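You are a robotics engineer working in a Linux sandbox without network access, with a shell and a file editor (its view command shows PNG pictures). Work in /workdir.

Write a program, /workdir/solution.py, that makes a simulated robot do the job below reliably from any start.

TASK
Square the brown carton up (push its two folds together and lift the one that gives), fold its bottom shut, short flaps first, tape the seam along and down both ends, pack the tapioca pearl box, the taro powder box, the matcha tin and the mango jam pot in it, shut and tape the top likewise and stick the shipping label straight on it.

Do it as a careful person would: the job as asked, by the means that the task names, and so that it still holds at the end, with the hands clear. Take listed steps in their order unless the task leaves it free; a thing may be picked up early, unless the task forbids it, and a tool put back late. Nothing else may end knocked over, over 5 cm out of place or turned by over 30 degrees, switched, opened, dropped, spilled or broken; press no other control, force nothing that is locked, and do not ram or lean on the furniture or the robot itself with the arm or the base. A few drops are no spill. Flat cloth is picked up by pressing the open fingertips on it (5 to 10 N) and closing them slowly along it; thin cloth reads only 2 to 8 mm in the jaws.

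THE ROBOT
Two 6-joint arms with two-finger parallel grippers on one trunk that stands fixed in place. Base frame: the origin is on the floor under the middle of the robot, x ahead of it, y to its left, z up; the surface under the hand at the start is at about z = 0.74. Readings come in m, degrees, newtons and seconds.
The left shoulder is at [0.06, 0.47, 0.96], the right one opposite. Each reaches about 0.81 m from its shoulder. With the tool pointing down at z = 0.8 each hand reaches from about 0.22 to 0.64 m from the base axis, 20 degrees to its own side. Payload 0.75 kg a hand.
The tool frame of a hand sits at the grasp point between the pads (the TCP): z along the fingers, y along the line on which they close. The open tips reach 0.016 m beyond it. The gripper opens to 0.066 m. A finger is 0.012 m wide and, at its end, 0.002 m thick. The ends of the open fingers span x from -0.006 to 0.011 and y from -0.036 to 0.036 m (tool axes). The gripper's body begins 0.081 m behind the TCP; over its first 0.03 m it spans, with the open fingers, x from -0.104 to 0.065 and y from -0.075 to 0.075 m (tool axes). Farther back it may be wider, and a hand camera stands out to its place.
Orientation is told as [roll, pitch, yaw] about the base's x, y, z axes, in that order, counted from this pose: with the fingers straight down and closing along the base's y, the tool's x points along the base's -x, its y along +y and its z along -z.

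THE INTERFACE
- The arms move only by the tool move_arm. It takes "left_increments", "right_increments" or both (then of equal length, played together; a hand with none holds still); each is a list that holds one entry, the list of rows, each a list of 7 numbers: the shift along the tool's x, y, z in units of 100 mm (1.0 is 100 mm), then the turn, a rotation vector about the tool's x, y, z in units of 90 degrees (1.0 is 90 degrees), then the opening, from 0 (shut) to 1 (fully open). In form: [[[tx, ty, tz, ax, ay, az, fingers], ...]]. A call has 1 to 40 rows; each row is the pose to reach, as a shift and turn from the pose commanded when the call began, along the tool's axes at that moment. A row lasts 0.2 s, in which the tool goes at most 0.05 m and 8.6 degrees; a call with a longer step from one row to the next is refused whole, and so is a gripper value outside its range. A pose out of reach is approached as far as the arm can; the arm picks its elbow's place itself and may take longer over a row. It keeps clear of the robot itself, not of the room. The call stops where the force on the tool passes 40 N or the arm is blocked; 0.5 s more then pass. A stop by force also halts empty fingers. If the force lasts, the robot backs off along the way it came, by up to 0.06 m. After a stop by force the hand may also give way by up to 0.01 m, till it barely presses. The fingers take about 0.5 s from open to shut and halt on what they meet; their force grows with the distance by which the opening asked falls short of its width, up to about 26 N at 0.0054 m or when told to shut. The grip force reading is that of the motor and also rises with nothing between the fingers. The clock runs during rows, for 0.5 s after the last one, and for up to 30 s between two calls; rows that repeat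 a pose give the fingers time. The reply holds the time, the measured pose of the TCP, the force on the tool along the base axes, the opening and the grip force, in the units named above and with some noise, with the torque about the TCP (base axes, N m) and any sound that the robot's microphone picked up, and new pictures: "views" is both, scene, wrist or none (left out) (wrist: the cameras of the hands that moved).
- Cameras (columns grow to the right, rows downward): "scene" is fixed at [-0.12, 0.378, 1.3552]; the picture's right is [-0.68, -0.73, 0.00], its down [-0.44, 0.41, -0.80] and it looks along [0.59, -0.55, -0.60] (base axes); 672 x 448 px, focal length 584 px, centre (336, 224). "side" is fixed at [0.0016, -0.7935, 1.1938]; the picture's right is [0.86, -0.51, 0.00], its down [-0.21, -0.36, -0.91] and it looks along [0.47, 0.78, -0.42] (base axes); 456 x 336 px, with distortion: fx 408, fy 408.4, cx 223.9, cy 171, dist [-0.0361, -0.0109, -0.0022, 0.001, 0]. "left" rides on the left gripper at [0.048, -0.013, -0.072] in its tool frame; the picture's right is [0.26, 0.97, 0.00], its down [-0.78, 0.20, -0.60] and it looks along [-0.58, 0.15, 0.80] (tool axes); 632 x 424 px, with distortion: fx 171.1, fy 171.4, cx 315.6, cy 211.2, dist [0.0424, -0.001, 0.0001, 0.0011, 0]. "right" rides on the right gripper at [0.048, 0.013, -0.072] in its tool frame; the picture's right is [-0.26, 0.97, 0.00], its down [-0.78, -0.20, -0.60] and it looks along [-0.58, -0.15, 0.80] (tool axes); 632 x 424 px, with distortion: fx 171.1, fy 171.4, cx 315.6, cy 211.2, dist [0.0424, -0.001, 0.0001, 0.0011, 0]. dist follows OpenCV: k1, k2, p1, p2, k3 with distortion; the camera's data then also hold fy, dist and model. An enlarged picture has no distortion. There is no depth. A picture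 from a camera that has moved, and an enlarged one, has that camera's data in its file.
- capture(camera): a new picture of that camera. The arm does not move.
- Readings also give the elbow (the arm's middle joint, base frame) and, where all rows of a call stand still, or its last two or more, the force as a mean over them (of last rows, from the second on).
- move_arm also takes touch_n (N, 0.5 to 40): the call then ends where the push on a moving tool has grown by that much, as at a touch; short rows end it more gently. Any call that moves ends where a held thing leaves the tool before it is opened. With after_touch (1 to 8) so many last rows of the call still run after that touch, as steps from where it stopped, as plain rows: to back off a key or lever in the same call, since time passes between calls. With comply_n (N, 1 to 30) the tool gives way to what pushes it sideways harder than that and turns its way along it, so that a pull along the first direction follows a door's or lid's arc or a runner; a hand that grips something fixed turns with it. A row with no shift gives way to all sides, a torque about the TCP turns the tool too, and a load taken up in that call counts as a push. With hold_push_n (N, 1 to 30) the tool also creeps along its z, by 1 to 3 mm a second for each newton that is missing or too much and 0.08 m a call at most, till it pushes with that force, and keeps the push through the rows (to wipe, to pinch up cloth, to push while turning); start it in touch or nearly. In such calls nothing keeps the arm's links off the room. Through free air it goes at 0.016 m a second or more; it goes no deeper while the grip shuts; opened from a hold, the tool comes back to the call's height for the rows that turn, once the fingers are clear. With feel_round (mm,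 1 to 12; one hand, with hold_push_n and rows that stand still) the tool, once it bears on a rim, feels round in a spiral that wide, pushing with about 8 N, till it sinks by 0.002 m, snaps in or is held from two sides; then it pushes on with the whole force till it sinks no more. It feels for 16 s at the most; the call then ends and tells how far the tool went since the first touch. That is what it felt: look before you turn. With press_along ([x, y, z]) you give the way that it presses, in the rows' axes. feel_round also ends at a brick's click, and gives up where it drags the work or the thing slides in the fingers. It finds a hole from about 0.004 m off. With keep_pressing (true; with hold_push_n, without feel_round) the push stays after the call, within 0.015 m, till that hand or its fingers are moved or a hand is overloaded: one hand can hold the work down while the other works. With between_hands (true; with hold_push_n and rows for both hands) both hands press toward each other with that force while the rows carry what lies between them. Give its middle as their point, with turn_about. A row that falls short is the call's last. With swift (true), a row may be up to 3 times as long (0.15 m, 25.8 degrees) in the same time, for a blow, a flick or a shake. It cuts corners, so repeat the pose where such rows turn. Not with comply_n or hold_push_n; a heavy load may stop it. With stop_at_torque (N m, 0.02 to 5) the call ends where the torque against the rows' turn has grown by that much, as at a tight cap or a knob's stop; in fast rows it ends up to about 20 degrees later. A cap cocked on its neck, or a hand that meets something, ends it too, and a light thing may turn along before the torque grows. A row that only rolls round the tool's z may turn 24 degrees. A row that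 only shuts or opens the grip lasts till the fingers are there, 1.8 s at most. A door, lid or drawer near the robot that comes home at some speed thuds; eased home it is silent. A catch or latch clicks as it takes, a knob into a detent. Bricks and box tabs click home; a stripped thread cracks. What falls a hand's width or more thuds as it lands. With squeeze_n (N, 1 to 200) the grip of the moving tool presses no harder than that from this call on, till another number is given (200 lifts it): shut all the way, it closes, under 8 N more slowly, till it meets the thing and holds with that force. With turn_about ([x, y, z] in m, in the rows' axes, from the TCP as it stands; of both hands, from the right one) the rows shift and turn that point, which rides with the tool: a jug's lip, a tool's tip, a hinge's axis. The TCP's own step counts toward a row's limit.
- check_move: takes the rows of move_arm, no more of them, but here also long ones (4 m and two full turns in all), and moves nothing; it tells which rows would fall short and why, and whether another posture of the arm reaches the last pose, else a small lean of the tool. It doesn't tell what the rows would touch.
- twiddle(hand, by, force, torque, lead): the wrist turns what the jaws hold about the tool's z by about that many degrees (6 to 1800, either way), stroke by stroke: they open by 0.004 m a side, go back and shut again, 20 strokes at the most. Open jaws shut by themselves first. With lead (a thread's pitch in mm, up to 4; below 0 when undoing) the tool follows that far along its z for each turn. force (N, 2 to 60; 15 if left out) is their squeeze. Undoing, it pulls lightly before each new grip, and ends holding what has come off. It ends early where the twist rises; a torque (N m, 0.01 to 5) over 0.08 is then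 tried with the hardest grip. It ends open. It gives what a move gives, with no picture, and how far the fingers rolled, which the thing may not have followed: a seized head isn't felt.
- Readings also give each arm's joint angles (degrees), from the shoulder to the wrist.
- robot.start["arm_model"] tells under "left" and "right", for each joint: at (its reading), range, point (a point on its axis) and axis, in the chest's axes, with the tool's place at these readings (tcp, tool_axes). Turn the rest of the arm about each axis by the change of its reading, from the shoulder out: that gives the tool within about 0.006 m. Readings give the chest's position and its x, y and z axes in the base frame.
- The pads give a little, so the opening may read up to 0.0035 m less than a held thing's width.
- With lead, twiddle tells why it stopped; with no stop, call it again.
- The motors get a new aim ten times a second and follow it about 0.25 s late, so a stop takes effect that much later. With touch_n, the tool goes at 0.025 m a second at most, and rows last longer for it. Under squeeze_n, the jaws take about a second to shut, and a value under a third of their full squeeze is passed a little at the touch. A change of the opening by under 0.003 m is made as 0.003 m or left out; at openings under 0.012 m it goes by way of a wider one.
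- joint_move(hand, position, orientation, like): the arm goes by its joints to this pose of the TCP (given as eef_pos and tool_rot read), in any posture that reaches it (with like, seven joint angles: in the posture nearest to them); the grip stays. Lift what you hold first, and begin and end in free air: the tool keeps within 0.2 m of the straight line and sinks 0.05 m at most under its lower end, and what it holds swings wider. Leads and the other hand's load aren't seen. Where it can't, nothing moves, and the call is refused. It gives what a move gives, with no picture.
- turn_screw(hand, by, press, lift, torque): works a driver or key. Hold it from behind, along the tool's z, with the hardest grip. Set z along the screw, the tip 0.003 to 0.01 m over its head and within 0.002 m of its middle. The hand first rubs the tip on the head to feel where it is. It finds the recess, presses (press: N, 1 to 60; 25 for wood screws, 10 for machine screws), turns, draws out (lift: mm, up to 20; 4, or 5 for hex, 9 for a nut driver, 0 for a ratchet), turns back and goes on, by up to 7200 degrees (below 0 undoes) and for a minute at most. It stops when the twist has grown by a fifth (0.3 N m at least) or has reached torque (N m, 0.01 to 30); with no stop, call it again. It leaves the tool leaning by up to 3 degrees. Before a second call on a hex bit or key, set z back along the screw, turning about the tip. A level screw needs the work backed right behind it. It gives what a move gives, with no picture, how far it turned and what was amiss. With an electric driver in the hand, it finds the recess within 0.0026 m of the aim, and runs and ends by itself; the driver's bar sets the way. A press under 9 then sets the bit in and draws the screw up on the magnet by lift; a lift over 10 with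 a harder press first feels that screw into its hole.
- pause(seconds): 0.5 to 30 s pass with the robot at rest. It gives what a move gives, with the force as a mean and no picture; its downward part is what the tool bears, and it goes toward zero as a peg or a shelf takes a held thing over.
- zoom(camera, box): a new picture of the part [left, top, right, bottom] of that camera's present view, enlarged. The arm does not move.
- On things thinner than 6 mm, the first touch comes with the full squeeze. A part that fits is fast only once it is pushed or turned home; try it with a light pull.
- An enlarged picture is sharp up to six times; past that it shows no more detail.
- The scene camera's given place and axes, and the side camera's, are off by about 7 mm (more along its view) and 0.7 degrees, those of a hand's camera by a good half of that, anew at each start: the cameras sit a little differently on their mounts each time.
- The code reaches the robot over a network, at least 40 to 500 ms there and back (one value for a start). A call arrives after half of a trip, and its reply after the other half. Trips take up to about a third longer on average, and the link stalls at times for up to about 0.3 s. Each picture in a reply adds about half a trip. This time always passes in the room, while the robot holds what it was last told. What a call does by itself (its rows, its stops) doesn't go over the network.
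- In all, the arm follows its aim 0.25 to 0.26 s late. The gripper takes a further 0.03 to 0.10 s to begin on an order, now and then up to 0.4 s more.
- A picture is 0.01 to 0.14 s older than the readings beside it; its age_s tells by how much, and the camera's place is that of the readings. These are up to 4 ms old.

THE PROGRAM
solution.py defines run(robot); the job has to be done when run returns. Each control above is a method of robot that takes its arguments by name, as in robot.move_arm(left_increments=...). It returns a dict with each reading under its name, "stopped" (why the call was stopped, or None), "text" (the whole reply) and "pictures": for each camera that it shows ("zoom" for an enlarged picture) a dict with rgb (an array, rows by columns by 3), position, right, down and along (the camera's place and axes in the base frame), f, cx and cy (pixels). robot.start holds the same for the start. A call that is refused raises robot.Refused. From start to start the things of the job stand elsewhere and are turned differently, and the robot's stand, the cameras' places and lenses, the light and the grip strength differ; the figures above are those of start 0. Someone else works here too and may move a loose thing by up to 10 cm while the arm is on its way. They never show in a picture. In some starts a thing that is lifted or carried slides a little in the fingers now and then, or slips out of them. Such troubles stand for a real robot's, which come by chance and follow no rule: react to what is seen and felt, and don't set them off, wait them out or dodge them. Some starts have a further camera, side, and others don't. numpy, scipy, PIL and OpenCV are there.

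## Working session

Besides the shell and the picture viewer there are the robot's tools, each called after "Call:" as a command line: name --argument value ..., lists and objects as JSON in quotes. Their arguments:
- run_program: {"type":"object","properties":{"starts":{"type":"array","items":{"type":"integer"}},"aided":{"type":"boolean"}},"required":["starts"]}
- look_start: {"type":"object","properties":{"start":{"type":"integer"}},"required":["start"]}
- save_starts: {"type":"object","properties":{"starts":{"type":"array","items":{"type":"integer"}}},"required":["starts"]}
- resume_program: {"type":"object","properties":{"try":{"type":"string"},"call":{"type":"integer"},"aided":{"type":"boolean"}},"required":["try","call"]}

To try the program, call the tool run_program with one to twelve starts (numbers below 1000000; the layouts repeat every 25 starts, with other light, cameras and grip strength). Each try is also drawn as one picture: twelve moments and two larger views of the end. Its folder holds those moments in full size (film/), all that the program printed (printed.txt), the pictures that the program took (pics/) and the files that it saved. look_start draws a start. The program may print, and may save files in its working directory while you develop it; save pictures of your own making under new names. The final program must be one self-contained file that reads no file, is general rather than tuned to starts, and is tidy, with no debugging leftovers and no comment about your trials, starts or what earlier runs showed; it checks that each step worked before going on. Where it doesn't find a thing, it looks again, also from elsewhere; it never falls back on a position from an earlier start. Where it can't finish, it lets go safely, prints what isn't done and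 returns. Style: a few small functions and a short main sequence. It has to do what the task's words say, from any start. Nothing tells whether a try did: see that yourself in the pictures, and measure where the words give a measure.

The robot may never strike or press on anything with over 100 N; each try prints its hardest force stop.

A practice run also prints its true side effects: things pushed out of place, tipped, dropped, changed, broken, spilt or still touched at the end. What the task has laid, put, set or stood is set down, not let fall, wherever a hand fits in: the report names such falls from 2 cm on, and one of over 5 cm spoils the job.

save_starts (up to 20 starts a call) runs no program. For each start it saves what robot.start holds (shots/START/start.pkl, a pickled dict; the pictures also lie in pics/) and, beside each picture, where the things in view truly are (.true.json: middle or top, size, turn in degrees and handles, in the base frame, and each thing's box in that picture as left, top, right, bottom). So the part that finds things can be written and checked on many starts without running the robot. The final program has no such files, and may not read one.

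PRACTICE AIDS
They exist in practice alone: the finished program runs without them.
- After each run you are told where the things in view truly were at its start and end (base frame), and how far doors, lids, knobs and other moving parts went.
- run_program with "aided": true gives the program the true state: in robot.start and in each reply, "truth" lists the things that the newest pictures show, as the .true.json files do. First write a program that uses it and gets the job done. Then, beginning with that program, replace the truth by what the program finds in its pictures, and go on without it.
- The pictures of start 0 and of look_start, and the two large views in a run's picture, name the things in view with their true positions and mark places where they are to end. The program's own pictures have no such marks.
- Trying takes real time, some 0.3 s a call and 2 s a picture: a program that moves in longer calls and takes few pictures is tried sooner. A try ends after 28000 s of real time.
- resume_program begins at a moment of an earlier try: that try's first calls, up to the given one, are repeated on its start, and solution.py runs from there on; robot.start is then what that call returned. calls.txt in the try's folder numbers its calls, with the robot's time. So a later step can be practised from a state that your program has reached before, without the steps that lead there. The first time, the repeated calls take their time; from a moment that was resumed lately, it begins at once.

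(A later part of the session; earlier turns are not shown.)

```bash
cd /workdir && cat src/c_search.py src/d_square.py
```

```text
# ---------------------------------------------------------------- finding the things

LOOKOUTS = {                            # position, and azimuth, lean and roll; a hand waits at its first one
    'left': [((0.36, 0.24, 1.06), (-45, 15, 0)), ((0.3, 0.2, 1.0), (60, 35, 180)),
             ((0.48, 0.12, 1.0), (-60, 35, 180)), ((0.5, 0.31, 1.04), (-90, 65, -130)),
             ((0.44, 0.01, 0.93), (-110, 20, 40)), ((0.28, -0.1, 1.0), (-10, 65, -170)),
             ((0.27, -0.09, 0.97), (-40, 50, -50)), ((0.28, -0.11, 1.02), (-120, 55, -170))],
    'right': [((0.36, -0.42, 1.06), (30, 15, 0)), ((0.33, -0.55, 1.0), (90, 60, 50)),
              ((0.32, -0.12, 0.95), (-40, 70, 120)), ((0.39, -0.23, 0.94), (-50, 45, -160)),
              ((0.29, 0.05, 0.93), (120, 5, 180)), ((0.51, -0.37, 0.95), (70, 60, -160))],
}


def park(rig, *arms):
    for arm in arms:
        pos, angles = LOOKOUTS[arm.side][0]
        rig.travel(arm, vec(*pos), tool(*angles))


def look(rig, arm):
    rig.call('pause', seconds=0.5)
    return View(arm, rig.call('capture', camera=arm.side)['pictures'][arm.side])


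def tour(rig, arms):
    """Views from those of their lookouts to which the arms can get."""
    for arm in arms:
        for pos, angles in LOOKOUTS[arm.side]:
            room = Room(FIXTURES + rig.boxes(), rig.other(arm).balls())
            if room.clearance(arm.balls(arm.joints_for(vec(*pos), tool(*angles)))) > 0.02:
                rig.travel(arm, vec(*pos), tool(*angles))
                yield look(rig, arm)
        park(rig, arm)


def spotted(views, model, yaws):
    """Fit the model where it is expected, or else wherever it is on the table."""
    expected = model.numbers
    for anywhere in (False, True):
        model.numbers = expected.copy()
        if anywhere:
            seek(views, model, yaws)
        fit(views, model, (16, 8, 4, 2, 2))
        if model.share > 0.42 and model.doubt[:2].max() < 2:
            return True
    model.numbers = expected
    return False


def agrees(rig, model, share=0.6, arms=None):
    """Whether the hands see the model from where they are."""
    fit([look(rig, arm) for arm in arms or rig.arms], model, (24, 12, 6, 3, 2))
    rig.note('agrees', model)
    return model.share > share


def find(rig, name, model, yaws, views, arms):
    """Look from elsewhere too, till the model fits."""
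    views, more = list(views), tour(rig, arms)
    while not spotted(views, model, yaws):
        views.append(next(more, None))
        if views[-1] is None:
            raise Failed(f'the {name} is not to be seen')
    rig.places[name] = spot(model.numbers)
    return rig.places[name]


def locate(rig, name, views):
    """Find one of the rigid things."""
    model = thing_model(name, rig.places.get(name, spot((0, 0, 0))))
    place = find(rig, name, model, LOOKS[name][1], views, {view.arm: None for view in views})
    rig.things[name] = solid(name, place)
    return place


def confirm(rig, arm, name):
    """A last look from close by, before the hand goes for a thing."""
    before, aim = rig.places[name], arm.aim
    if not locate(rig, name, [look(rig, arm)]).near(before, 0.015, 12) or arm.aim is not aim:
        raise Failed(f'the {name} is not where it was')
    return rig.places[name]


def find_carton(rig, model, arms):
    """Find the carton, which is expected to be like the model. Gives its place."""
    rig.things['carton'] = model.build(model.numbers)[0][0]
    park(rig, *arms)
    yaws = model.numbers[2] + np.arange(-45, 46, 3)
    place = find(rig, 'carton', model, yaws, [look(rig, arm) for arm in arms], arms)
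    rig.things['carton'] = model.build(model.numbers)[0][0]
    return place


def inside(points, boxes, reach):
    """Whether the points lie over or under any of the boxes, or within reach of that."""
    return np.any([(np.abs((points + (centre - points)[..., 2:] * Z - centre) @ axes) < half + reach).all(-1)
                   for centre, axes, half in boxes], axis=0)


def map_table(rig, views):
    """How far it is from each spot to the table's edge, or to a thing that is fixed or hard to reach."""
    cells, fixed = grid(*AREA, TABLE), ['label'] + [name for name in GOODS if rig.places[name].centre[0] > 0.55]
    free = np.any([palette('table')[view.sample(view.colours, cells)] for view in views], axis=0)
    free = binary_opening(free, iterations=2) | inside(cells, rig.things['carton'], 0.012)
    free = binary_closing(free | inside(cells, rig.boxes('carton', *fixed), 0.03), iterations=2)
    free &= ~inside(cells, [b for name in fixed for b in rig.things[name]], 0)
    rig.spare = CELL * distance_transform_edt(free)


def spare(rig, points):
    return map_coordinates(rig.spare, ((np.array(points)[:, :2] - np.array(AREA)[:, 0]) / CELL).T, order=1).min()


def survey(rig):
    """Learn the arms' errors from the outline of the flat carton, then find everything."""
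    rig.things = {'unknown': [box((0.5, 0, TABLE), np.eye(3), (1, 1.4, 0.17)),
                              box((0.85, -0.1, 0.9), np.eye(3), (0.44, 0.9, 0.5))]}
    for _ in range(3):
        park(rig, *rig.arms)
        views, flat = list(tour(rig, rig.arms)), flat_model(spot((0, 0, 0)))
        seek(views, flat, range(-60, 61, 3))
        fit(views, flat, (24, 12, 6, 3, 2, 2), rig.arms)
        rig.note('flat', flat)
        if flat.share > 0.75:
            break
    else:
        raise Failed('the flat carton is not to be seen')
    for arm in rig.arms:
        arm.aim_q, arm.aim = arm.q + arm.offset, arm.pose()
    rig.things['carton'], rig.places['carton'] = flat.build(flat.numbers)[0][0], spot(flat.numbers)
    for name in LOOKS:
        locate(rig, name, views)
    del rig.things['unknown']
    map_table(rig, views)


def look_round(rig):
    """Find the loose things on the table anew."""
    views = list(tour(rig, rig.arms))
    for name in ('tape gun', *GOODS):
        model = thing_model(name, rig.places[name])
        if name not in rig.packed and spotted(views, model, LOOKS[name][1]):
            rig.places[name] = spot(model.numbers)
            rig.things[name] = solid(name, rig.places[name])


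# ---------------------------------------------------------------- squaring the carton

WORK = Place((0.342, -0.162, TABLE), -36)       # where both hands reach all of the carton
PACK = Place((0.35, -0.2, TABLE), -25)          # where the right hand reaches all of its inside
ROOMY = 0.04 * X                                # a skewed carton stands further out, clear of the robot
PINCH = tool(22, 90, -90)                       # takes the upper flap of a lying carton


def rim_of(place, stance):
    """The frame of a standing carton at the height of its upper folds."""
    return place.shifted(0, 0, STANCES[stance][1] + HEIGHT / 2)


def slant(angle):
    """From the middle of a standing carton to the middle of its left wall, if its corners have this angle."""
    return level(angle) * (WIDTH + CARD) / 2


def pin_pose(flat, inward=0.0, height=0.005):
    """The left fingertips at the narrow ledge that the lowest flap shows. A lying carton's x points away."""
    return flat.pose(vec(inward - HEIGHT / 2 - FLAP, 0.045, height), tool(-15, 43, 72), 0)


def fold_pose(flat, angle, depth, height=0.0):
    """The lower right finger is so deep under the right fold, which has risen by this angle."""
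    rot = tool(90, 45, 90)
    fold = -LENGTH / 2 * Y + CARD * Z + turn(X, -angle) @ vec(-0.015, -WIDTH - 0.001, -CARD)
    return flat.pose(fold + turn(X, -max(angle, 45)) @ Y * depth + height * Z + OPEN / 2 * rot[:, 1], rot, 1)


def upper_edge(angle):
    """The point at which the upper flap of a carton that lies on its side is taken."""
    return vec(-HEIGHT / 2 - FLAP, 0.06 - WIDTH * np.cos(np.radians(angle)), WIDTH * np.sin(np.radians(angle)) + 0.005)


def opening_place(rig):
    """Where the left hand reaches the flat carton, clear of the robot, and the carton has room to rise."""
    outline = [(0.137, y, 0) for y in np.linspace(-0.29, 0.14, 12)] + [(x, 0.15, 0) for x in (0, 0.05, 0.1)]
    outline.append((-0.145, 0.045, 0))
    stand = Room(FIXTURES[1:2])

    def merit(flat):
        q = rig.left.joints_for(*pin_pose(flat)[:2]) - rig.left.offset
        return min(1, spare(rig, [flat.at(*point) for point in outline]) / 0.015, (margin(q) - 5) / 9,
                   stand.clearance(rig.left.balls(q)) / 0.015 + 0.4, (flat.at(-0.137, -0.29, 0)[0] - 0.17) / 0.03,
                   (flat.centre[0] - 0.37) / 0.08) - flat.at(-0.1, 0, 0)[1]

    return max((spot(n) for n in product(range(420, 481, 5), range(-230, -119, 10), range(-24, 1, 3))), key=merit)


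def bear_down(rig, arm, force):
    """Press on what is just below. Gives the height at which the fingertips come to rest."""
    arm.push = -force * Z
    rig.move({arm: [(None, None, None)] * 2})
    return arm.tips()[2] - TABLE


def press_pose(flat, height=0.011, tilt=1.2):
    """Astride the lower layer's hinge, the flat carton rocks till both right fingertips bear on it."""
    return flat.pose(vec(-0.03, -LENGTH / 2, height), turn(X, tilt) @ tool(0), 1)


def press_flat(rig, flat, tilt=1.2):
    rig.travel(rig.right, *press_pose(flat, 0.06, tilt))
    rig.move({rig.right: [press_pose(flat, tilt=tilt)]}, step=0.012)
    bear_down(rig, rig.right, 14)


def lift_off(rig, arm, height=0.05):
    arm.push = 0 * Z
    rig.move({arm: [(arm.aim[0] + up * Z, None, None) for up in (0.003, height)]})


def drag_flat(rig, goal):
    """Slide the flat carton under the right fingertips till it lies at the goal. Gives its place."""
    for tries, tilt in enumerate((1.2, 1.2, 2.5, 0, 1.8, 0.6)):
        flat = find_carton(rig, flat_model(rig.places['carton']), rig.arms)
        if flat.near(goal, 0.007 + 0.002 * tries, 3 + 0.5 * tries):
            return flat
        press_flat(rig, flat, tilt)
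        start, end = (press_pose(place, tilt=tilt) for place in (flat, goal))
        way = end[0] - start[0]
        rig.right.push += 6 * way / max(0.02, np.linalg.norm(way))      # against the friction
        rig.move({rig.right: [start, end]}, step=0.008)
        lift_off(rig, rig.right)
        rig.places['carton'] = goal
    raise Failed('the flat carton does not slide')


def pin_flat(rig, flat):
    """While the right hand holds the carton, the left fingertips glide over the ledge as far as they can."""
    left = rig.left
    rig.travel(left, *pin_pose(flat, -0.013, 0.07))
    press_flat(rig, flat.shifted(0.03, 0.04, 0), 0)
    rig.move({left: [pin_pose(flat, -0.013, 0.003)]}, step=0.008)
    table = bear_down(rig, left, 15)
    for height in table + vec(0.006, 0.0075, 0.0045, 0.006):
        left.push = 0 * Z
        rig.move({left: [pin_pose(flat, -0.013, 0.02), pin_pose(flat, -0.008, height + 0.003)]}, step=0.008)
        height += left.aim[0][2] - left.pose()[0][2]
        rig.move({left: [pin_pose(flat, -0.008, height), pin_pose(flat, 0.007, height)]}, step=0.002)
        for force in (3, 15):
            left.push = flat.axes @ vec(3, 0, -force)
            rig.move({left: [pin_pose(flat, 0.007, table + 0.003)] * 2})
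        rig.note('in', (flat.axes.T @ (rig.left.tips() - flat.at(-HEIGHT / 2 - FLAP, 0.045, table)) * 1e3).round(1), round(table * 1e3, 1))
        if 0.0012 < left.tips()[2] - TABLE - table < 0.0055:
            return lift_off(rig, rig.right)
    raise Failed('the fingertips are not on the lowest flap')


def push_folds(rig, flat):
    """The left hand keeps the left fold in place; the right one pushes the other toward it and lifts it."""
    left, right = rig.arms
    pin_flat(rig, flat)
    rig.travel(right, *fold_pose(flat, 0, -0.018, 0.05))
    rig.move({right: [fold_pose(flat, 0, -0.018, -0.0095)]}, step=0.012)
    right.push = flat.axes @ Y * 3
    rig.move({right: [fold_pose(flat, 2, 0.012, 0.0055)]}, step=0.004)
    for angle in (10, 20, 30, 45, 60, 75, 90, 100, 110):
        right.push = flat.axes @ turn(X, -max(angle, 45)) @ Z * 3
        rig.move({right: [fold_pose(flat, angle, 0.018)]}, step=0.008)
        if angle <= 30 and right.trail() > 0.012 or angle == 30 and not agrees(rig, carton_model('lying', flat, angle)):
            raise Failed('the carton does not open')
    rig.call('pause', seconds=15)
    right.push = 0 * Z
    rig.move({right: [fold_pose(flat, angle, 0.018) for angle in range(100, 39, -10)]
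              + [fold_pose(flat, 35, -0.03), fold_pose(flat, 35, -0.05, 0.05)]}, step=0.012)
    left.push = 0 * Z
    rig.move({left: [pin_pose(flat, 0.002, 0.018), pin_pose(flat, 0, 0.12)]})


def pinch_flaps(rig, *arms):
    rig.move({arm: [(None, None, 0)] for arm in arms})
    if not all(0.0012 < arm.width < 0.008 for arm in arms):
        raise Failed('a flap is not in the fingers')


def stand_up(rig, lying, edge, depth, goal):
    """Pinch the upper flap of a lying carton and stand the carton up with that flap on top.

    edge: where to take the flap; depth: from there to the carton's far end; goal: that point's place at the
    end, with x pointing out of the carton.
    """
    arm, bite = rig.right, 0.04
    rig.travel(arm, *lying.pose(edge - 0.02 * PINCH[:, 2], turn(Y, 22) @ PINCH, 1))
    rig.move({arm: [lying.pose(edge + bite * X, PINCH)]}, step=0.012)
    pinch_flaps(rig, arm)
    depth -= bite
    path = []
    for angle in range(0, 91, 10):
        s, c = np.sin(np.radians(angle)), np.cos(np.radians(angle))
        tips = lying.at(*(edge + bite * X))
        tips += (vec(0.25 + edge[2], goal.centre[1], 0) - tips) * (1 - c)
        tips[2] = TABLE + depth * s + edge[2] * c + 0.02 + 0.05 * s
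        path.append(Place(tips, lying.yaw).pose(0 * Z, turn(Y, angle) @ PINCH))
    above = goal.shifted(0, 0, depth + 0.07)
    path += [Place(tips, lying.yaw).toward(above, t).pose(0 * Z, turn(Y, 90) @ PINCH) for t in np.arange(1, 7) / 6]
    rig.move({arm: path}, step=0.015)
    rig.go(arm, arm.aim[0] - 0.07 * Z, step=0.01)
    rig.release([arm], 0.6, 0.07)


def flap_poses(rim, angle, height=FLAP - 0.035):
    """The left and the right hand's pose on the long flaps."""
    return [rim.pose(side * (slant(angle) - 0.05 * X) + height * Z, tool(0, lean)) for side, lean in ((1, 35), (-1, 22))]


def take_flaps(rig, rim, angle):
    for arm, (pos, rot, _) in zip(rig.arms, flap_poses(rim, angle, FLAP + 0.02)):
        rig.travel(arm, pos, rot, 1)
    carry(rig, rim, angle)
    pinch_flaps(rig, *rig.arms)


def carry(rig, rim, angle, torque=0):
    """Move the hands that are on the long flaps; the torque bends the walls."""
    apart = 2 * slant(angle) - 0.1 * X
    for arm, side in zip(rig.arms, (1, -1)):
        arm.push = side * rim.axes @ apart * torque / (0.2 * slant(angle)[1])
    rig.move({arm: [pose] for arm, pose in zip(rig.arms, flap_poses(rim, angle))}, step=0.012)


def overbend(rig, rim, angle):
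    """The walls spring back, so bend them well past square, in the air; then set the carton down at its place."""
    goal = Place(WORK.at(0, 0, rim.centre[2] - TABLE), WORK.yaw)
    lifted = Place(goal.centre + ROOMY + 0.06 * Z, goal.yaw)
    take_flaps(rig, rim, angle)
    carry(rig, rim.shifted(0, 0, 0.06), angle)
    carry(rig, lifted, angle)
    for to in np.linspace(angle, 137, 7)[1:]:
        carry(rig, lifted, to, 0.27 * min(1, (to - angle) / 50))
    rig.call('pause', seconds=15)
    for to in np.linspace(137, 89, 5)[1:]:
        carry(rig, lifted, to, 0.27 * (to - 89) / 48)
    for height in (0.03, 0.002):
        carry(rig, goal.shifted(0, 0, height), 89)
    rig.release(rig.arms, 0.5, 0.07)


def slide(rig, rim, goal):
    """Draw the open carton to the goal by its long flaps."""
    take_flaps(rig, rim, 90)
    for t in np.linspace(0, 1, 5):
        carry(rig, rim.toward(goal, t).shifted(0, 0, 0.002), 90)
    rig.release(rig.arms, 0.5, 0.07)


def clamp_poses(middle, tilt, gap=0.0, roll=0):
    """Both hands on the long walls. Tilted fingertips reach further, but slide on the card."""
    out = WIDTH / 2 + CARD + gap + 0.005 * np.sin(np.radians(tilt))
    return [middle.pose(side * out * Y, turn(Y, roll - 22 * side) @ tool(-90 * side, 90 - tilt), 1) for side in (1, -1)]


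def clamp(rig, middle, tilt, force=0, **options):
    for arm, side in zip(rig.arms, (1, -1)):
        arm.push = middle.axes @ Y * -side * force
    rig.move({arm: [pose] for arm, pose in zip(rig.arms, clamp_poses(middle, tilt, **options))}, step=0.012)


def tip_over(rig, rim):
    """Lay the carton, which stands bottom up, on its far end. Gives its place."""
    start = rim.shifted(-0.01, 0, -0.05)
    middle = Place((0.37, -0.17, start.centre[2]), -10)
    for arm, pose in zip(rig.arms, clamp_poses(start, 42, gap=0.025)):
        rig.travel(arm, *pose)
    clamp(rig, start, 42)
    for t in np.linspace(0, 1, 6):
        clamp(rig, start.toward(middle, t), 42 - 38 * t * t, force=8)
    for roll in range(0, 91, 15):
        a = np.radians(roll)
        place = middle.shifted(0.03 * roll / 90, 0, 0.14 * np.cos(a) + 0.1335 * np.sin(a) - 0.12)
        clamp(rig, place, 4, force=10, roll=roll)
    place = place.shifted(0, 0, -0.021)
    for force, gap in ((10, 0), (0, 0), (0, 0.03)):
        clamp(rig, place, 4, force, gap=gap, roll=90)
    rig.move({arm: [(arm.aim[0] + vec(0, 0.03 * side, 0.1), None, None)] for arm, side in zip(rig.arms, (1, -1))})
    return spot(place.numbers())
```

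```bash
cd /workdir && cat src/e_flaps.py src/f_goods.py src/g_tape.py
```

```text
# ---------------------------------------------------------------- the carton's flaps

def fold_short_flap(rig, rim, end, depth):
    """Pinch the flap and turn it, which can't skew the carton; then crease it with one finger."""
    arm, upright = rig.right, tool(90, 29)
    hinge = vec(end * LENGTH / 2, 0.03, -CARD)

    def bend(angle):
        return turn(Y, -end * angle)

    def pinch(angle, reach=0.056):
        return rim.pose(hinge + bend(angle) @ vec(end * CARD / 2, 0, reach), bend(angle) @ upright)

    def press(angle, lean=0, width=0.048):
        tips = hinge + bend(angle) @ vec(end * CARD, 0, 0.056) - bend(lean) @ X * end * width / 2
        return rim.pose(tips, bend(lean) @ upright, width / OPEN)

    rig.travel(arm, *pinch(0, 0.11)[:2], 1)
    rig.move({arm: [pinch(0)]}, step=0.012)
    rig.go(arm, grip=0)
    rig.move({arm: [pinch(angle) for angle in range(8, 57, 8)]}, step=0.015)
    arm.push = rim.axes @ bend(60) @ X * -end * 4
    rig.move({arm: [pinch(57)] + [press(56 + 18 * t ** 0.7, 56 * (1 - t), 0.01 + 0.038 * min(1, 1.3 * t))
                                  for t in np.arange(1, 13) / 12]})
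    arm.push = -5 * Z
    rig.move({arm: [press(angle) for angle in np.linspace(84, depth, 7)]}, step=0.012)
    rig.call('pause', seconds=12)
    arm.push = 0 * Z
    rig.move({arm: [press(angle) for angle in np.linspace(depth - 14, 62, 5)]})
    rig.go(arm, arm.aim[0] + 0.1 * Z)


def fold_short_flaps(rig, rim, depth):
    """The left hand bears on the edge of a long flap, so that the carton stays where it is."""
    pos, rot, _ = rim.pose(vec(0, 0.064, FLAP + 0.0065), tool(-80, 85))
    rig.travel(rig.left, pos + 0.03 * Z, rot, 1)
    rig.go(rig.left, pos, step=0.01)
    rig.left.push = -14 * Z
    rig.go(rig.left)
    for end in (-1, 1):
        fold_short_flap(rig, rim, end, depth)
    rig.left.push = 0 * Z
    rig.go(rig.left, pos + 0.03 * Z)


def on_flap(side, angle, gap=CARD, reach=0.06):
    """A point on the outside of the left (1) or right (-1) long flap."""
    return side * WIDTH / 2 * Y + turn(X, side * angle) @ vec(0, side * gap, reach)


def pinch_long(rim, angle, reach=0.054):
    return rim.pose(on_flap(1, angle, CARD / 2, reach) - 0.085 * X, turn(X, angle) @ tool(0, 50, 180))


def hold_short_flaps(rig, rim):
    """Short flaps that stand a little high jam the long ones. So the right fingers spread between them and bear
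    down, while the left hand turns its long flap over them."""
    left, right = rig.arms

    def wedge(height, grip):
        return rim.pose(vec(0, -0.001, height), tool(90, 12), grip)

    rig.travel(left, *pinch_long(rim, 0, FLAP + 0.02)[:2], 1)
    rig.move({left: [pinch_long(rim, 0)]}, step=0.012)
    pinch_flaps(rig, left)
    rig.travel(right, *wedge(0.11, 0.5))
    rig.move({right: [wedge(0.012, 0.5)]}, step=0.015)
    rig.go(right, grip=1)
    rig.move({right: [wedge(-0.017, 1)]}, step=0.008)
    rig.move({left: [pinch_long(rim, angle) for angle in range(10, 61, 10)]}, step=0.012)
    rig.go(right, grip=0.5)
    rig.move({right: [wedge(0.11, 0.5)]})


def fold_long_flaps(rig, rim):
    """Ends with the left hand astride the seam, holding both flaps shut."""
    left, right = rig.arms

    def on_right(*point):
        return rim.pose(on_flap(-1, *point) - 0.01 * X, tool(90, 25), 1)

    def astride(angle, gap=CARD, height=0.0):
        rot = tool(-40, 40)
        return rim.pose(on_flap(1, angle, gap) + vec(-0.055, 0, height) - OPEN / 2 * rot[:, 1], rot, 1)

    hold_short_flaps(rig, rim)
    rig.travel(right, *on_right(0, 0.03))
    rig.move({right: [on_right(0)]}, step=0.008)
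    for angle, other in ((20, 60), (40, 60), (55, 45), (75, 35), (88, 30)):
        right.push = rim.axes @ turn(X, -angle) @ Y * 7.5
        left.push = -right.push * (X + Y)
        rig.move({left: [pinch_long(rim, other)], right: [on_right(angle)]}, step=0.008)
    left.push, right.push = 0 * Z, -14 * Z
    rig.move({left: [pinch_long(rim, 30)], right: [on_right(90)]})
    rig.release([left], 0.6, 0.07)
    rig.travel(left, *astride(30, 0.02, 0.05))
    rig.move({left: [astride(30, 0.02)]}, step=0.012)
    for angle in (40, 55, 70, 80, 90):
        left.push = rim.axes @ turn(X, angle) @ Y * -6
        rig.move({left: [astride(angle)]}, step=0.01)
    left.push, right.push = -18 * Z, 0 * Z
    rig.go(left)
    rig.move({right: [on_right(90, 0.05, 0.01)]})


# ---------------------------------------------------------------- the goods

BITE = 0.007                            # from the top of a thing down to the grasp point
PACKING = 15, 180                       # the lean and roll with which a hand fits into the carton
STYLES = list(product((0, 15, 30, 38, 45, 52), (0, 180)))
SLOTS = (1, 1), (1, -1), (-1, 1), (-1, -1)      # far or near, left or right
ASIDE = range(260, 501, 40), range(100, 381, 40), range(-90, 90, 30)        # x, y and yaw of spots out of the way
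HANDY = range(280, 461, 20), range(-60, 61, 15), range(0, 61, 15)           # and of spots that both hands reach


def hold(name, place, spin, lean, roll):
    """The pose of a hand that holds one of the goods across its width."""
    return place.at(0, 0, GOODS[name][2] - BITE), place.axes @ tool(spin, lean, roll)


def bulk(name, place):
    """One of the goods as balls."""
    length, width, height = GOODS[name]
    return np.array([(*place.at(end * (length - width) / 2, 0, height / 2), 0.033) for end in (-1, 1)])


def free_spots(rig, name, xs, ys, yaws):
    """(merit, place) for the places at which the thing has room."""
    room, places = Room(rig.boxes(name)), [spot(n) for n in product(xs, ys, [0] if name in POTS else yaws)]
    gaps = [min(room.clearance(bulk(name, place)), spare(rig, bulk(name, place)) - 0.025) for place in places]
    return [(min(1, gap / 0.025), place) for gap, place in zip(gaps, places) if gap > 0]


def best_grip(rig, arm, name, place, style):
    """(ease, grip) for the best of the grips with this lean and roll."""
    def ease(grip):
        pos, rot = hold(name, place, *grip)
        return rig.ease(arm, [(pos, rot), (pos + 0.07 * Z, rot)], name), grip

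    return max(ease((spin, *style)) for spin in range(0, 360, 15 if name in POTS else 180))


def plan_carry(rig, name, spots):
    """The best arm, grip, spot and grip at that spot, for bringing a thing to one of the spots."""
    takes = [(*best_grip(rig, arm, name, rig.places[name], style), arm) for arm in rig.arms for style in STYLES]
    best, plan = 0, None
    for take, grip, arm in sorted(takes, key=lambda take: 0.002 * take[1][1] - take[0]):
        for merit, place in sorted(spots, key=lambda spot: -spot[0]):
            if min(take, merit) > 1.05 * best:
                leave, last_grip = best_grip(rig, arm, name, place, grip[1:])
                if min(take, merit, leave) > best:
                    best, plan = min(take, merit, leave), (arm, grip, place, last_grip)
    return plan


def shut_on(rig, arm, name, width):
    if arm.trail() > 0.01:
        raise Failed(f'something is in the way of the hand at the {name}')
    rig.go(arm, grip=0)
    if abs(arm.width - width) > 0.006:
        raise Failed(f'the {name} is not in the fingers')


def pick(rig, arm, name, grip):
    park(rig, rig.other(arm))
    pos, rot = hold(name, rig.places[name], *grip)
    rig.travel(arm, pos + 0.07 * Z, rot, 1)
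    place = confirm(rig, arm, name)
    pos, rot = hold(name, place, *grip)
    rig.go(arm, pos + 0.05 * Z, rot)
    rig.go(arm, pos, step=0.012)
    shut_on(rig, arm, name, GOODS[name][1])
    del rig.things[name]
    arm.load = [(*rot.T @ (ball[:3] - pos), ball[3]) for ball in bulk(name, place)]
    arm.weight, arm.source = (1.3, np.zeros(3)), (pos, rot)
    rig.go(arm, pos + 0.07 * Z)


def put(rig, arm, pos, rot, way=(0.07 * Z,)):
    """Come down by way of these offsets, let go and go back."""
    rig.travel(arm, pos + way[0], rot)
    rig.move({arm: [(pos + offset, rot, None) for offset in (*way[1:], 0.015 * Z)]}, step=0.012)
    arm.unload()
    rig.go(arm, pos, step=0.005)
    rig.go(arm, grip=1)
    rig.move({arm: [(pos + offset, rot, None) for offset in way[::-1]]}, step=0.02)


def shift(rig, name, *choices):
    """Bring one of the goods to a spot from the first of the lists that an arm can serve."""
    plan = next(filter(None, (plan_carry(rig, name, spots) for spots in choices)), None)
    if not plan:
        raise Failed(f'the {name} is out of reach')
    arm, grip, place, last_grip = plan
    pick(rig, arm, name, grip)
    put(rig, arm, *hold(name, place, *last_grip))
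    rig.places[name] = place
    locate(rig, name, [look(rig, arm)])


def stow(rig, name, carton, end, side):
    """The hand is nearly as wide as the carton: it swings its fingers aside and threads in end by end."""
    _, width, height = GOODS[name]
    swing = turn(X, 15 * side)
    pos = vec(end * 0.055, side * 0.012, 2 * CARD) + swing @ vec(0, side * width / 2, height - BITE)
    way = [carton.axes @ vec(0, side * out, up) for out, up in
           ((0.002, 0.21), (0.002, 0.08), (-0.009, 0.068), (-0.009, 0.04), (0, 0.03))]
    put(rig, rig.right, carton.at(*pos), carton.axes @ swing @ tool(90 - 90 * end, *PACKING), way)


def clear_way(rig, zone):
    """Move the goods that are in the zone aside, if need be from hand to hand by way of the table."""
    for _ in range(10):
        blocking = [name for name in GOODS if Room(zone).clearance(bulk(name, rig.places[name])) < 0]
        if not blocking:
            return
        name = max(blocking, key=lambda name: rig.places[name].centre[1])
        shift(rig, name, free_spots(rig, name, *ASIDE), free_spots(rig, name, *HANDY))
    raise Failed('there is no room for the carton')


def pack(rig, name):
    def packing(place):
        return best_grip(rig, rig.right, name, place, PACKING)

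    carton = find_carton(rig, carton_model('upright', rig.places['carton']), rig.arms)
    if packing(rig.places[name])[0] < 0.4:
        shift(rig, name, [(min(merit, packing(place)[0]), place) for merit, place in free_spots(rig, name, *HANDY)])
    ease, grip = packing(rig.places[name])
    if ease < 0:
        raise Failed(f'the {name} is out of reach')
    pick(rig, rig.right, name, grip)
    end, side = SLOTS[len(rig.packed)]
    stow(rig, name, carton, end, side)
    if not agrees(rig, thing_model(name, carton.shifted(0.055 * end, 0.035 * side, 2 * CARD)), 0.4, [rig.right]):
        raise Failed(f'the {name} is not in the carton')
    rig.packed.append(name)


# ---------------------------------------------------------------- the tape gun

ROLLER = vec(0.228, -0.0325, 0)         # from the middle of the handle: x along it, z along the roll's axis
GUN = [(0.1245, 0.0265, 0, 0.06), (0.18, -0.015, 0, 0.035), (0.217, -0.025, 0, 0.033), (-0.05, 0, 0, 0.022),
       (0, 0, 0, 0.022)]
GUN_HEIGHT = 0.029
GUN_GRASP = vec(0.0406, 0, 0.001), tool(0, 42, 180)
GUN_REST = Place((0.37, -0.645, TABLE), 0)
END = LENGTH / 2 + CARD + 0.012         # the roller's middle when it touches an end wall


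def handle_pose(place, height=0.0, grip=None):
    return place.at(*(GUN_GRASP[0] + (GUN_HEIGHT + height) * Z)), place.axes @ GUN_GRASP[1], grip


def grasp_gun(rig):
    arm = rig.right
    rig.travel(arm, *handle_pose(rig.places['tape gun'], 0.09, 0.8))
    place = confirm(rig, arm, 'tape gun')
    rig.move({arm: [handle_pose(place, 0.06), handle_pose(place)]}, step=0.012)
    shut_on(rig, arm, 'tape gun', 0.02)
    del rig.things['tape gun']
    return place


def leave_gun(rig, place):
    rig.release([rig.right], 0.8, 0.09)
    rig.places['tape gun'] = place
    if not locate(rig, 'tape gun', [look(rig, rig.right)]).near(place, 0.025, 12):
        raise Failed('the tape gun is not at its place')


def slide_gun(rig, goal):
    """Notes the place at which it was."""
    rig.places.setdefault('home of the gun', grasp_gun(rig))
    rig.move({rig.right: [handle_pose(goal)]}, step=0.012)
    leave_gun(rig, goal)


def carry_gun(arm, grasp):
    """grasp: the hand's pose in the gun's frame."""
    def in_hand(point):
        return grasp[1].T @ (point - grasp[0])

    arm.load = [(*in_hand(ball[:3]), ball[3]) for ball in GUN]
    arm.weight, arm.point = (3.0, in_hand(vec(0.105, 0.01, 0))), in_hand(ROLLER)


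def see_grasp(rig):
    """The gun sags in the fingers. Gives the hand's pose in the gun's frame."""
    view = look(rig, rig.right)
    pos, rot = rig.right.pose()

    def grasp(n):
        return GUN_GRASP[0] + n[:3] / 1000, rotmat(np.radians(n[3:])) @ GUN_GRASP[1]

    def build(n):
        at, own = grasp(n)
        axes = rot @ own.T
        return [(placed(boxes, pos - axes @ (at + GUN_HEIGHT * Z), axes), *colours)
                for boxes, *colours in LOOKS['tape gun'][0]]

    model = Model(build, (0, 0, 0, 0, -12, 0), (3, 1, 3, 2, 6, 2), 0.008)
    fit([view], model, (24, 12, 6, 3, 2))
    if model.share < 0.5:
        raise Failed('the tape gun does not sit well in the fingers')
    return grasp(model.numbers)


def take_gun(rig):
    """Gives the hand's pose in the gun's frame."""
    arm, place = rig.right, grasp_gun(rig)
    carry_gun(arm, GUN_GRASP)
    arm.source = arm.aim
    rig.move({arm: [handle_pose(place, 0.12)]}, step=0.012)
    grasp = see_grasp(rig)
    carry_gun(arm, grasp)
    return grasp


def put_gun_down(rig, place):
    arm = rig.right
    rig.travel(arm, *handle_pose(place, 0.11))
    rig.move({arm: [handle_pose(place, 0.03)]}, step=0.012)
    arm.unload()
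    rig.move({arm: [handle_pose(place)]}, step=0.008)
    leave_gun(rig, place)


def gun_pose(top, grasp, along, height, slope):
    """The roller is at this point of the seam; at slope 90 the handle stands straight over it."""
    axes = top.axes @ turn(Y, slope) @ turn(X, 90)
    return top.at(along, 0, height) + axes @ (grasp[0] - ROLLER), axes @ grasp[1], None


def hold_aside(rig, top):
    """The left hand leaves the seam and bears on the carton next to it."""
    left, rot = rig.left, tool(-30, 65)
    left.push = 0 * Z
    rig.move({left: [(left.aim[0] + 0.03 * Z, None, None), (left.aim[0] + top.axes @ vec(0, 0.1, 0.03), None, None)]})
    rig.move({left: [top.pose(vec(0, 0.064, 0.02), turn(Z, -35) @ rot), top.pose(vec(0, 0.064, 0), turn(Z, -35) @ rot)]},
             step=0.015)
    left.push = -18 * Z
    rig.go(left)


def tape_seam(rig, top, grasp):
    """From the far wall over the top and down the near wall. Tape that unrolls is heard."""
    arm = rig.right

    def roll(points, push, step=0.008):
        arm.push = top.axes @ push
        reply = rig.move({arm: [gun_pose(top, grasp, *point) for point in points]}, step=step)
        return rig.heard(reply, 'rip')

    rig.travel(arm, *gun_pose(top, grasp, END + 0.025, 0.05, 100))
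    roll([(END + 0.025, -0.03, 120), (END + 0.012, -0.044, 135)], 0 * X, 0.025)
    for force in range(3, 10):
        if roll([(END - 0.002, -0.046 + force / 1000, 135)], -force * X, 0.004):
            break
    else:
        raise Failed('the tape does not stick')
    counts = [roll([(END - 0.002, -0.002, 135)], Z - (force + 1) * X)]
    roll([(END - 0.001, 0.01, 130), (END - 0.008, 0.018, 125), (END - 0.018, 0.017, 120)], Z - 2 * X)
    roll([(END - 0.02, 0.012, 120)], -2 * X - 6 * Z)
    counts.append(roll([(0.07, 0.012, 100), (0.01, 0.012, 85)], -1.5 * X - 6 * Z))
    hold_aside(rig, top)
    counts.append(roll([(-0.06, 0.012, 65), (-0.105, 0.012, 45), (-0.125, 0.012, 35)], -0.5 * X - 5 * Z))
    roll([(-0.142, 0.008, 30)], -Z)
    roll([(-0.142, -0.006, 30), (-0.13, -0.006, 30)], 0 * X)
    counts.append(roll([(0.008 - END, -0.007, 30)], 5 * X) + roll([(0.008 - END, -0.037, 30)], 5 * X - Z))
    roll([(-END - 0.025, -0.037, 40)], 0 * X)
    roll([(-END - 0.04, 0.05, 45), (-END - 0.025, 0.12, 58)], 0 * X, 0.015)
    return counts
```

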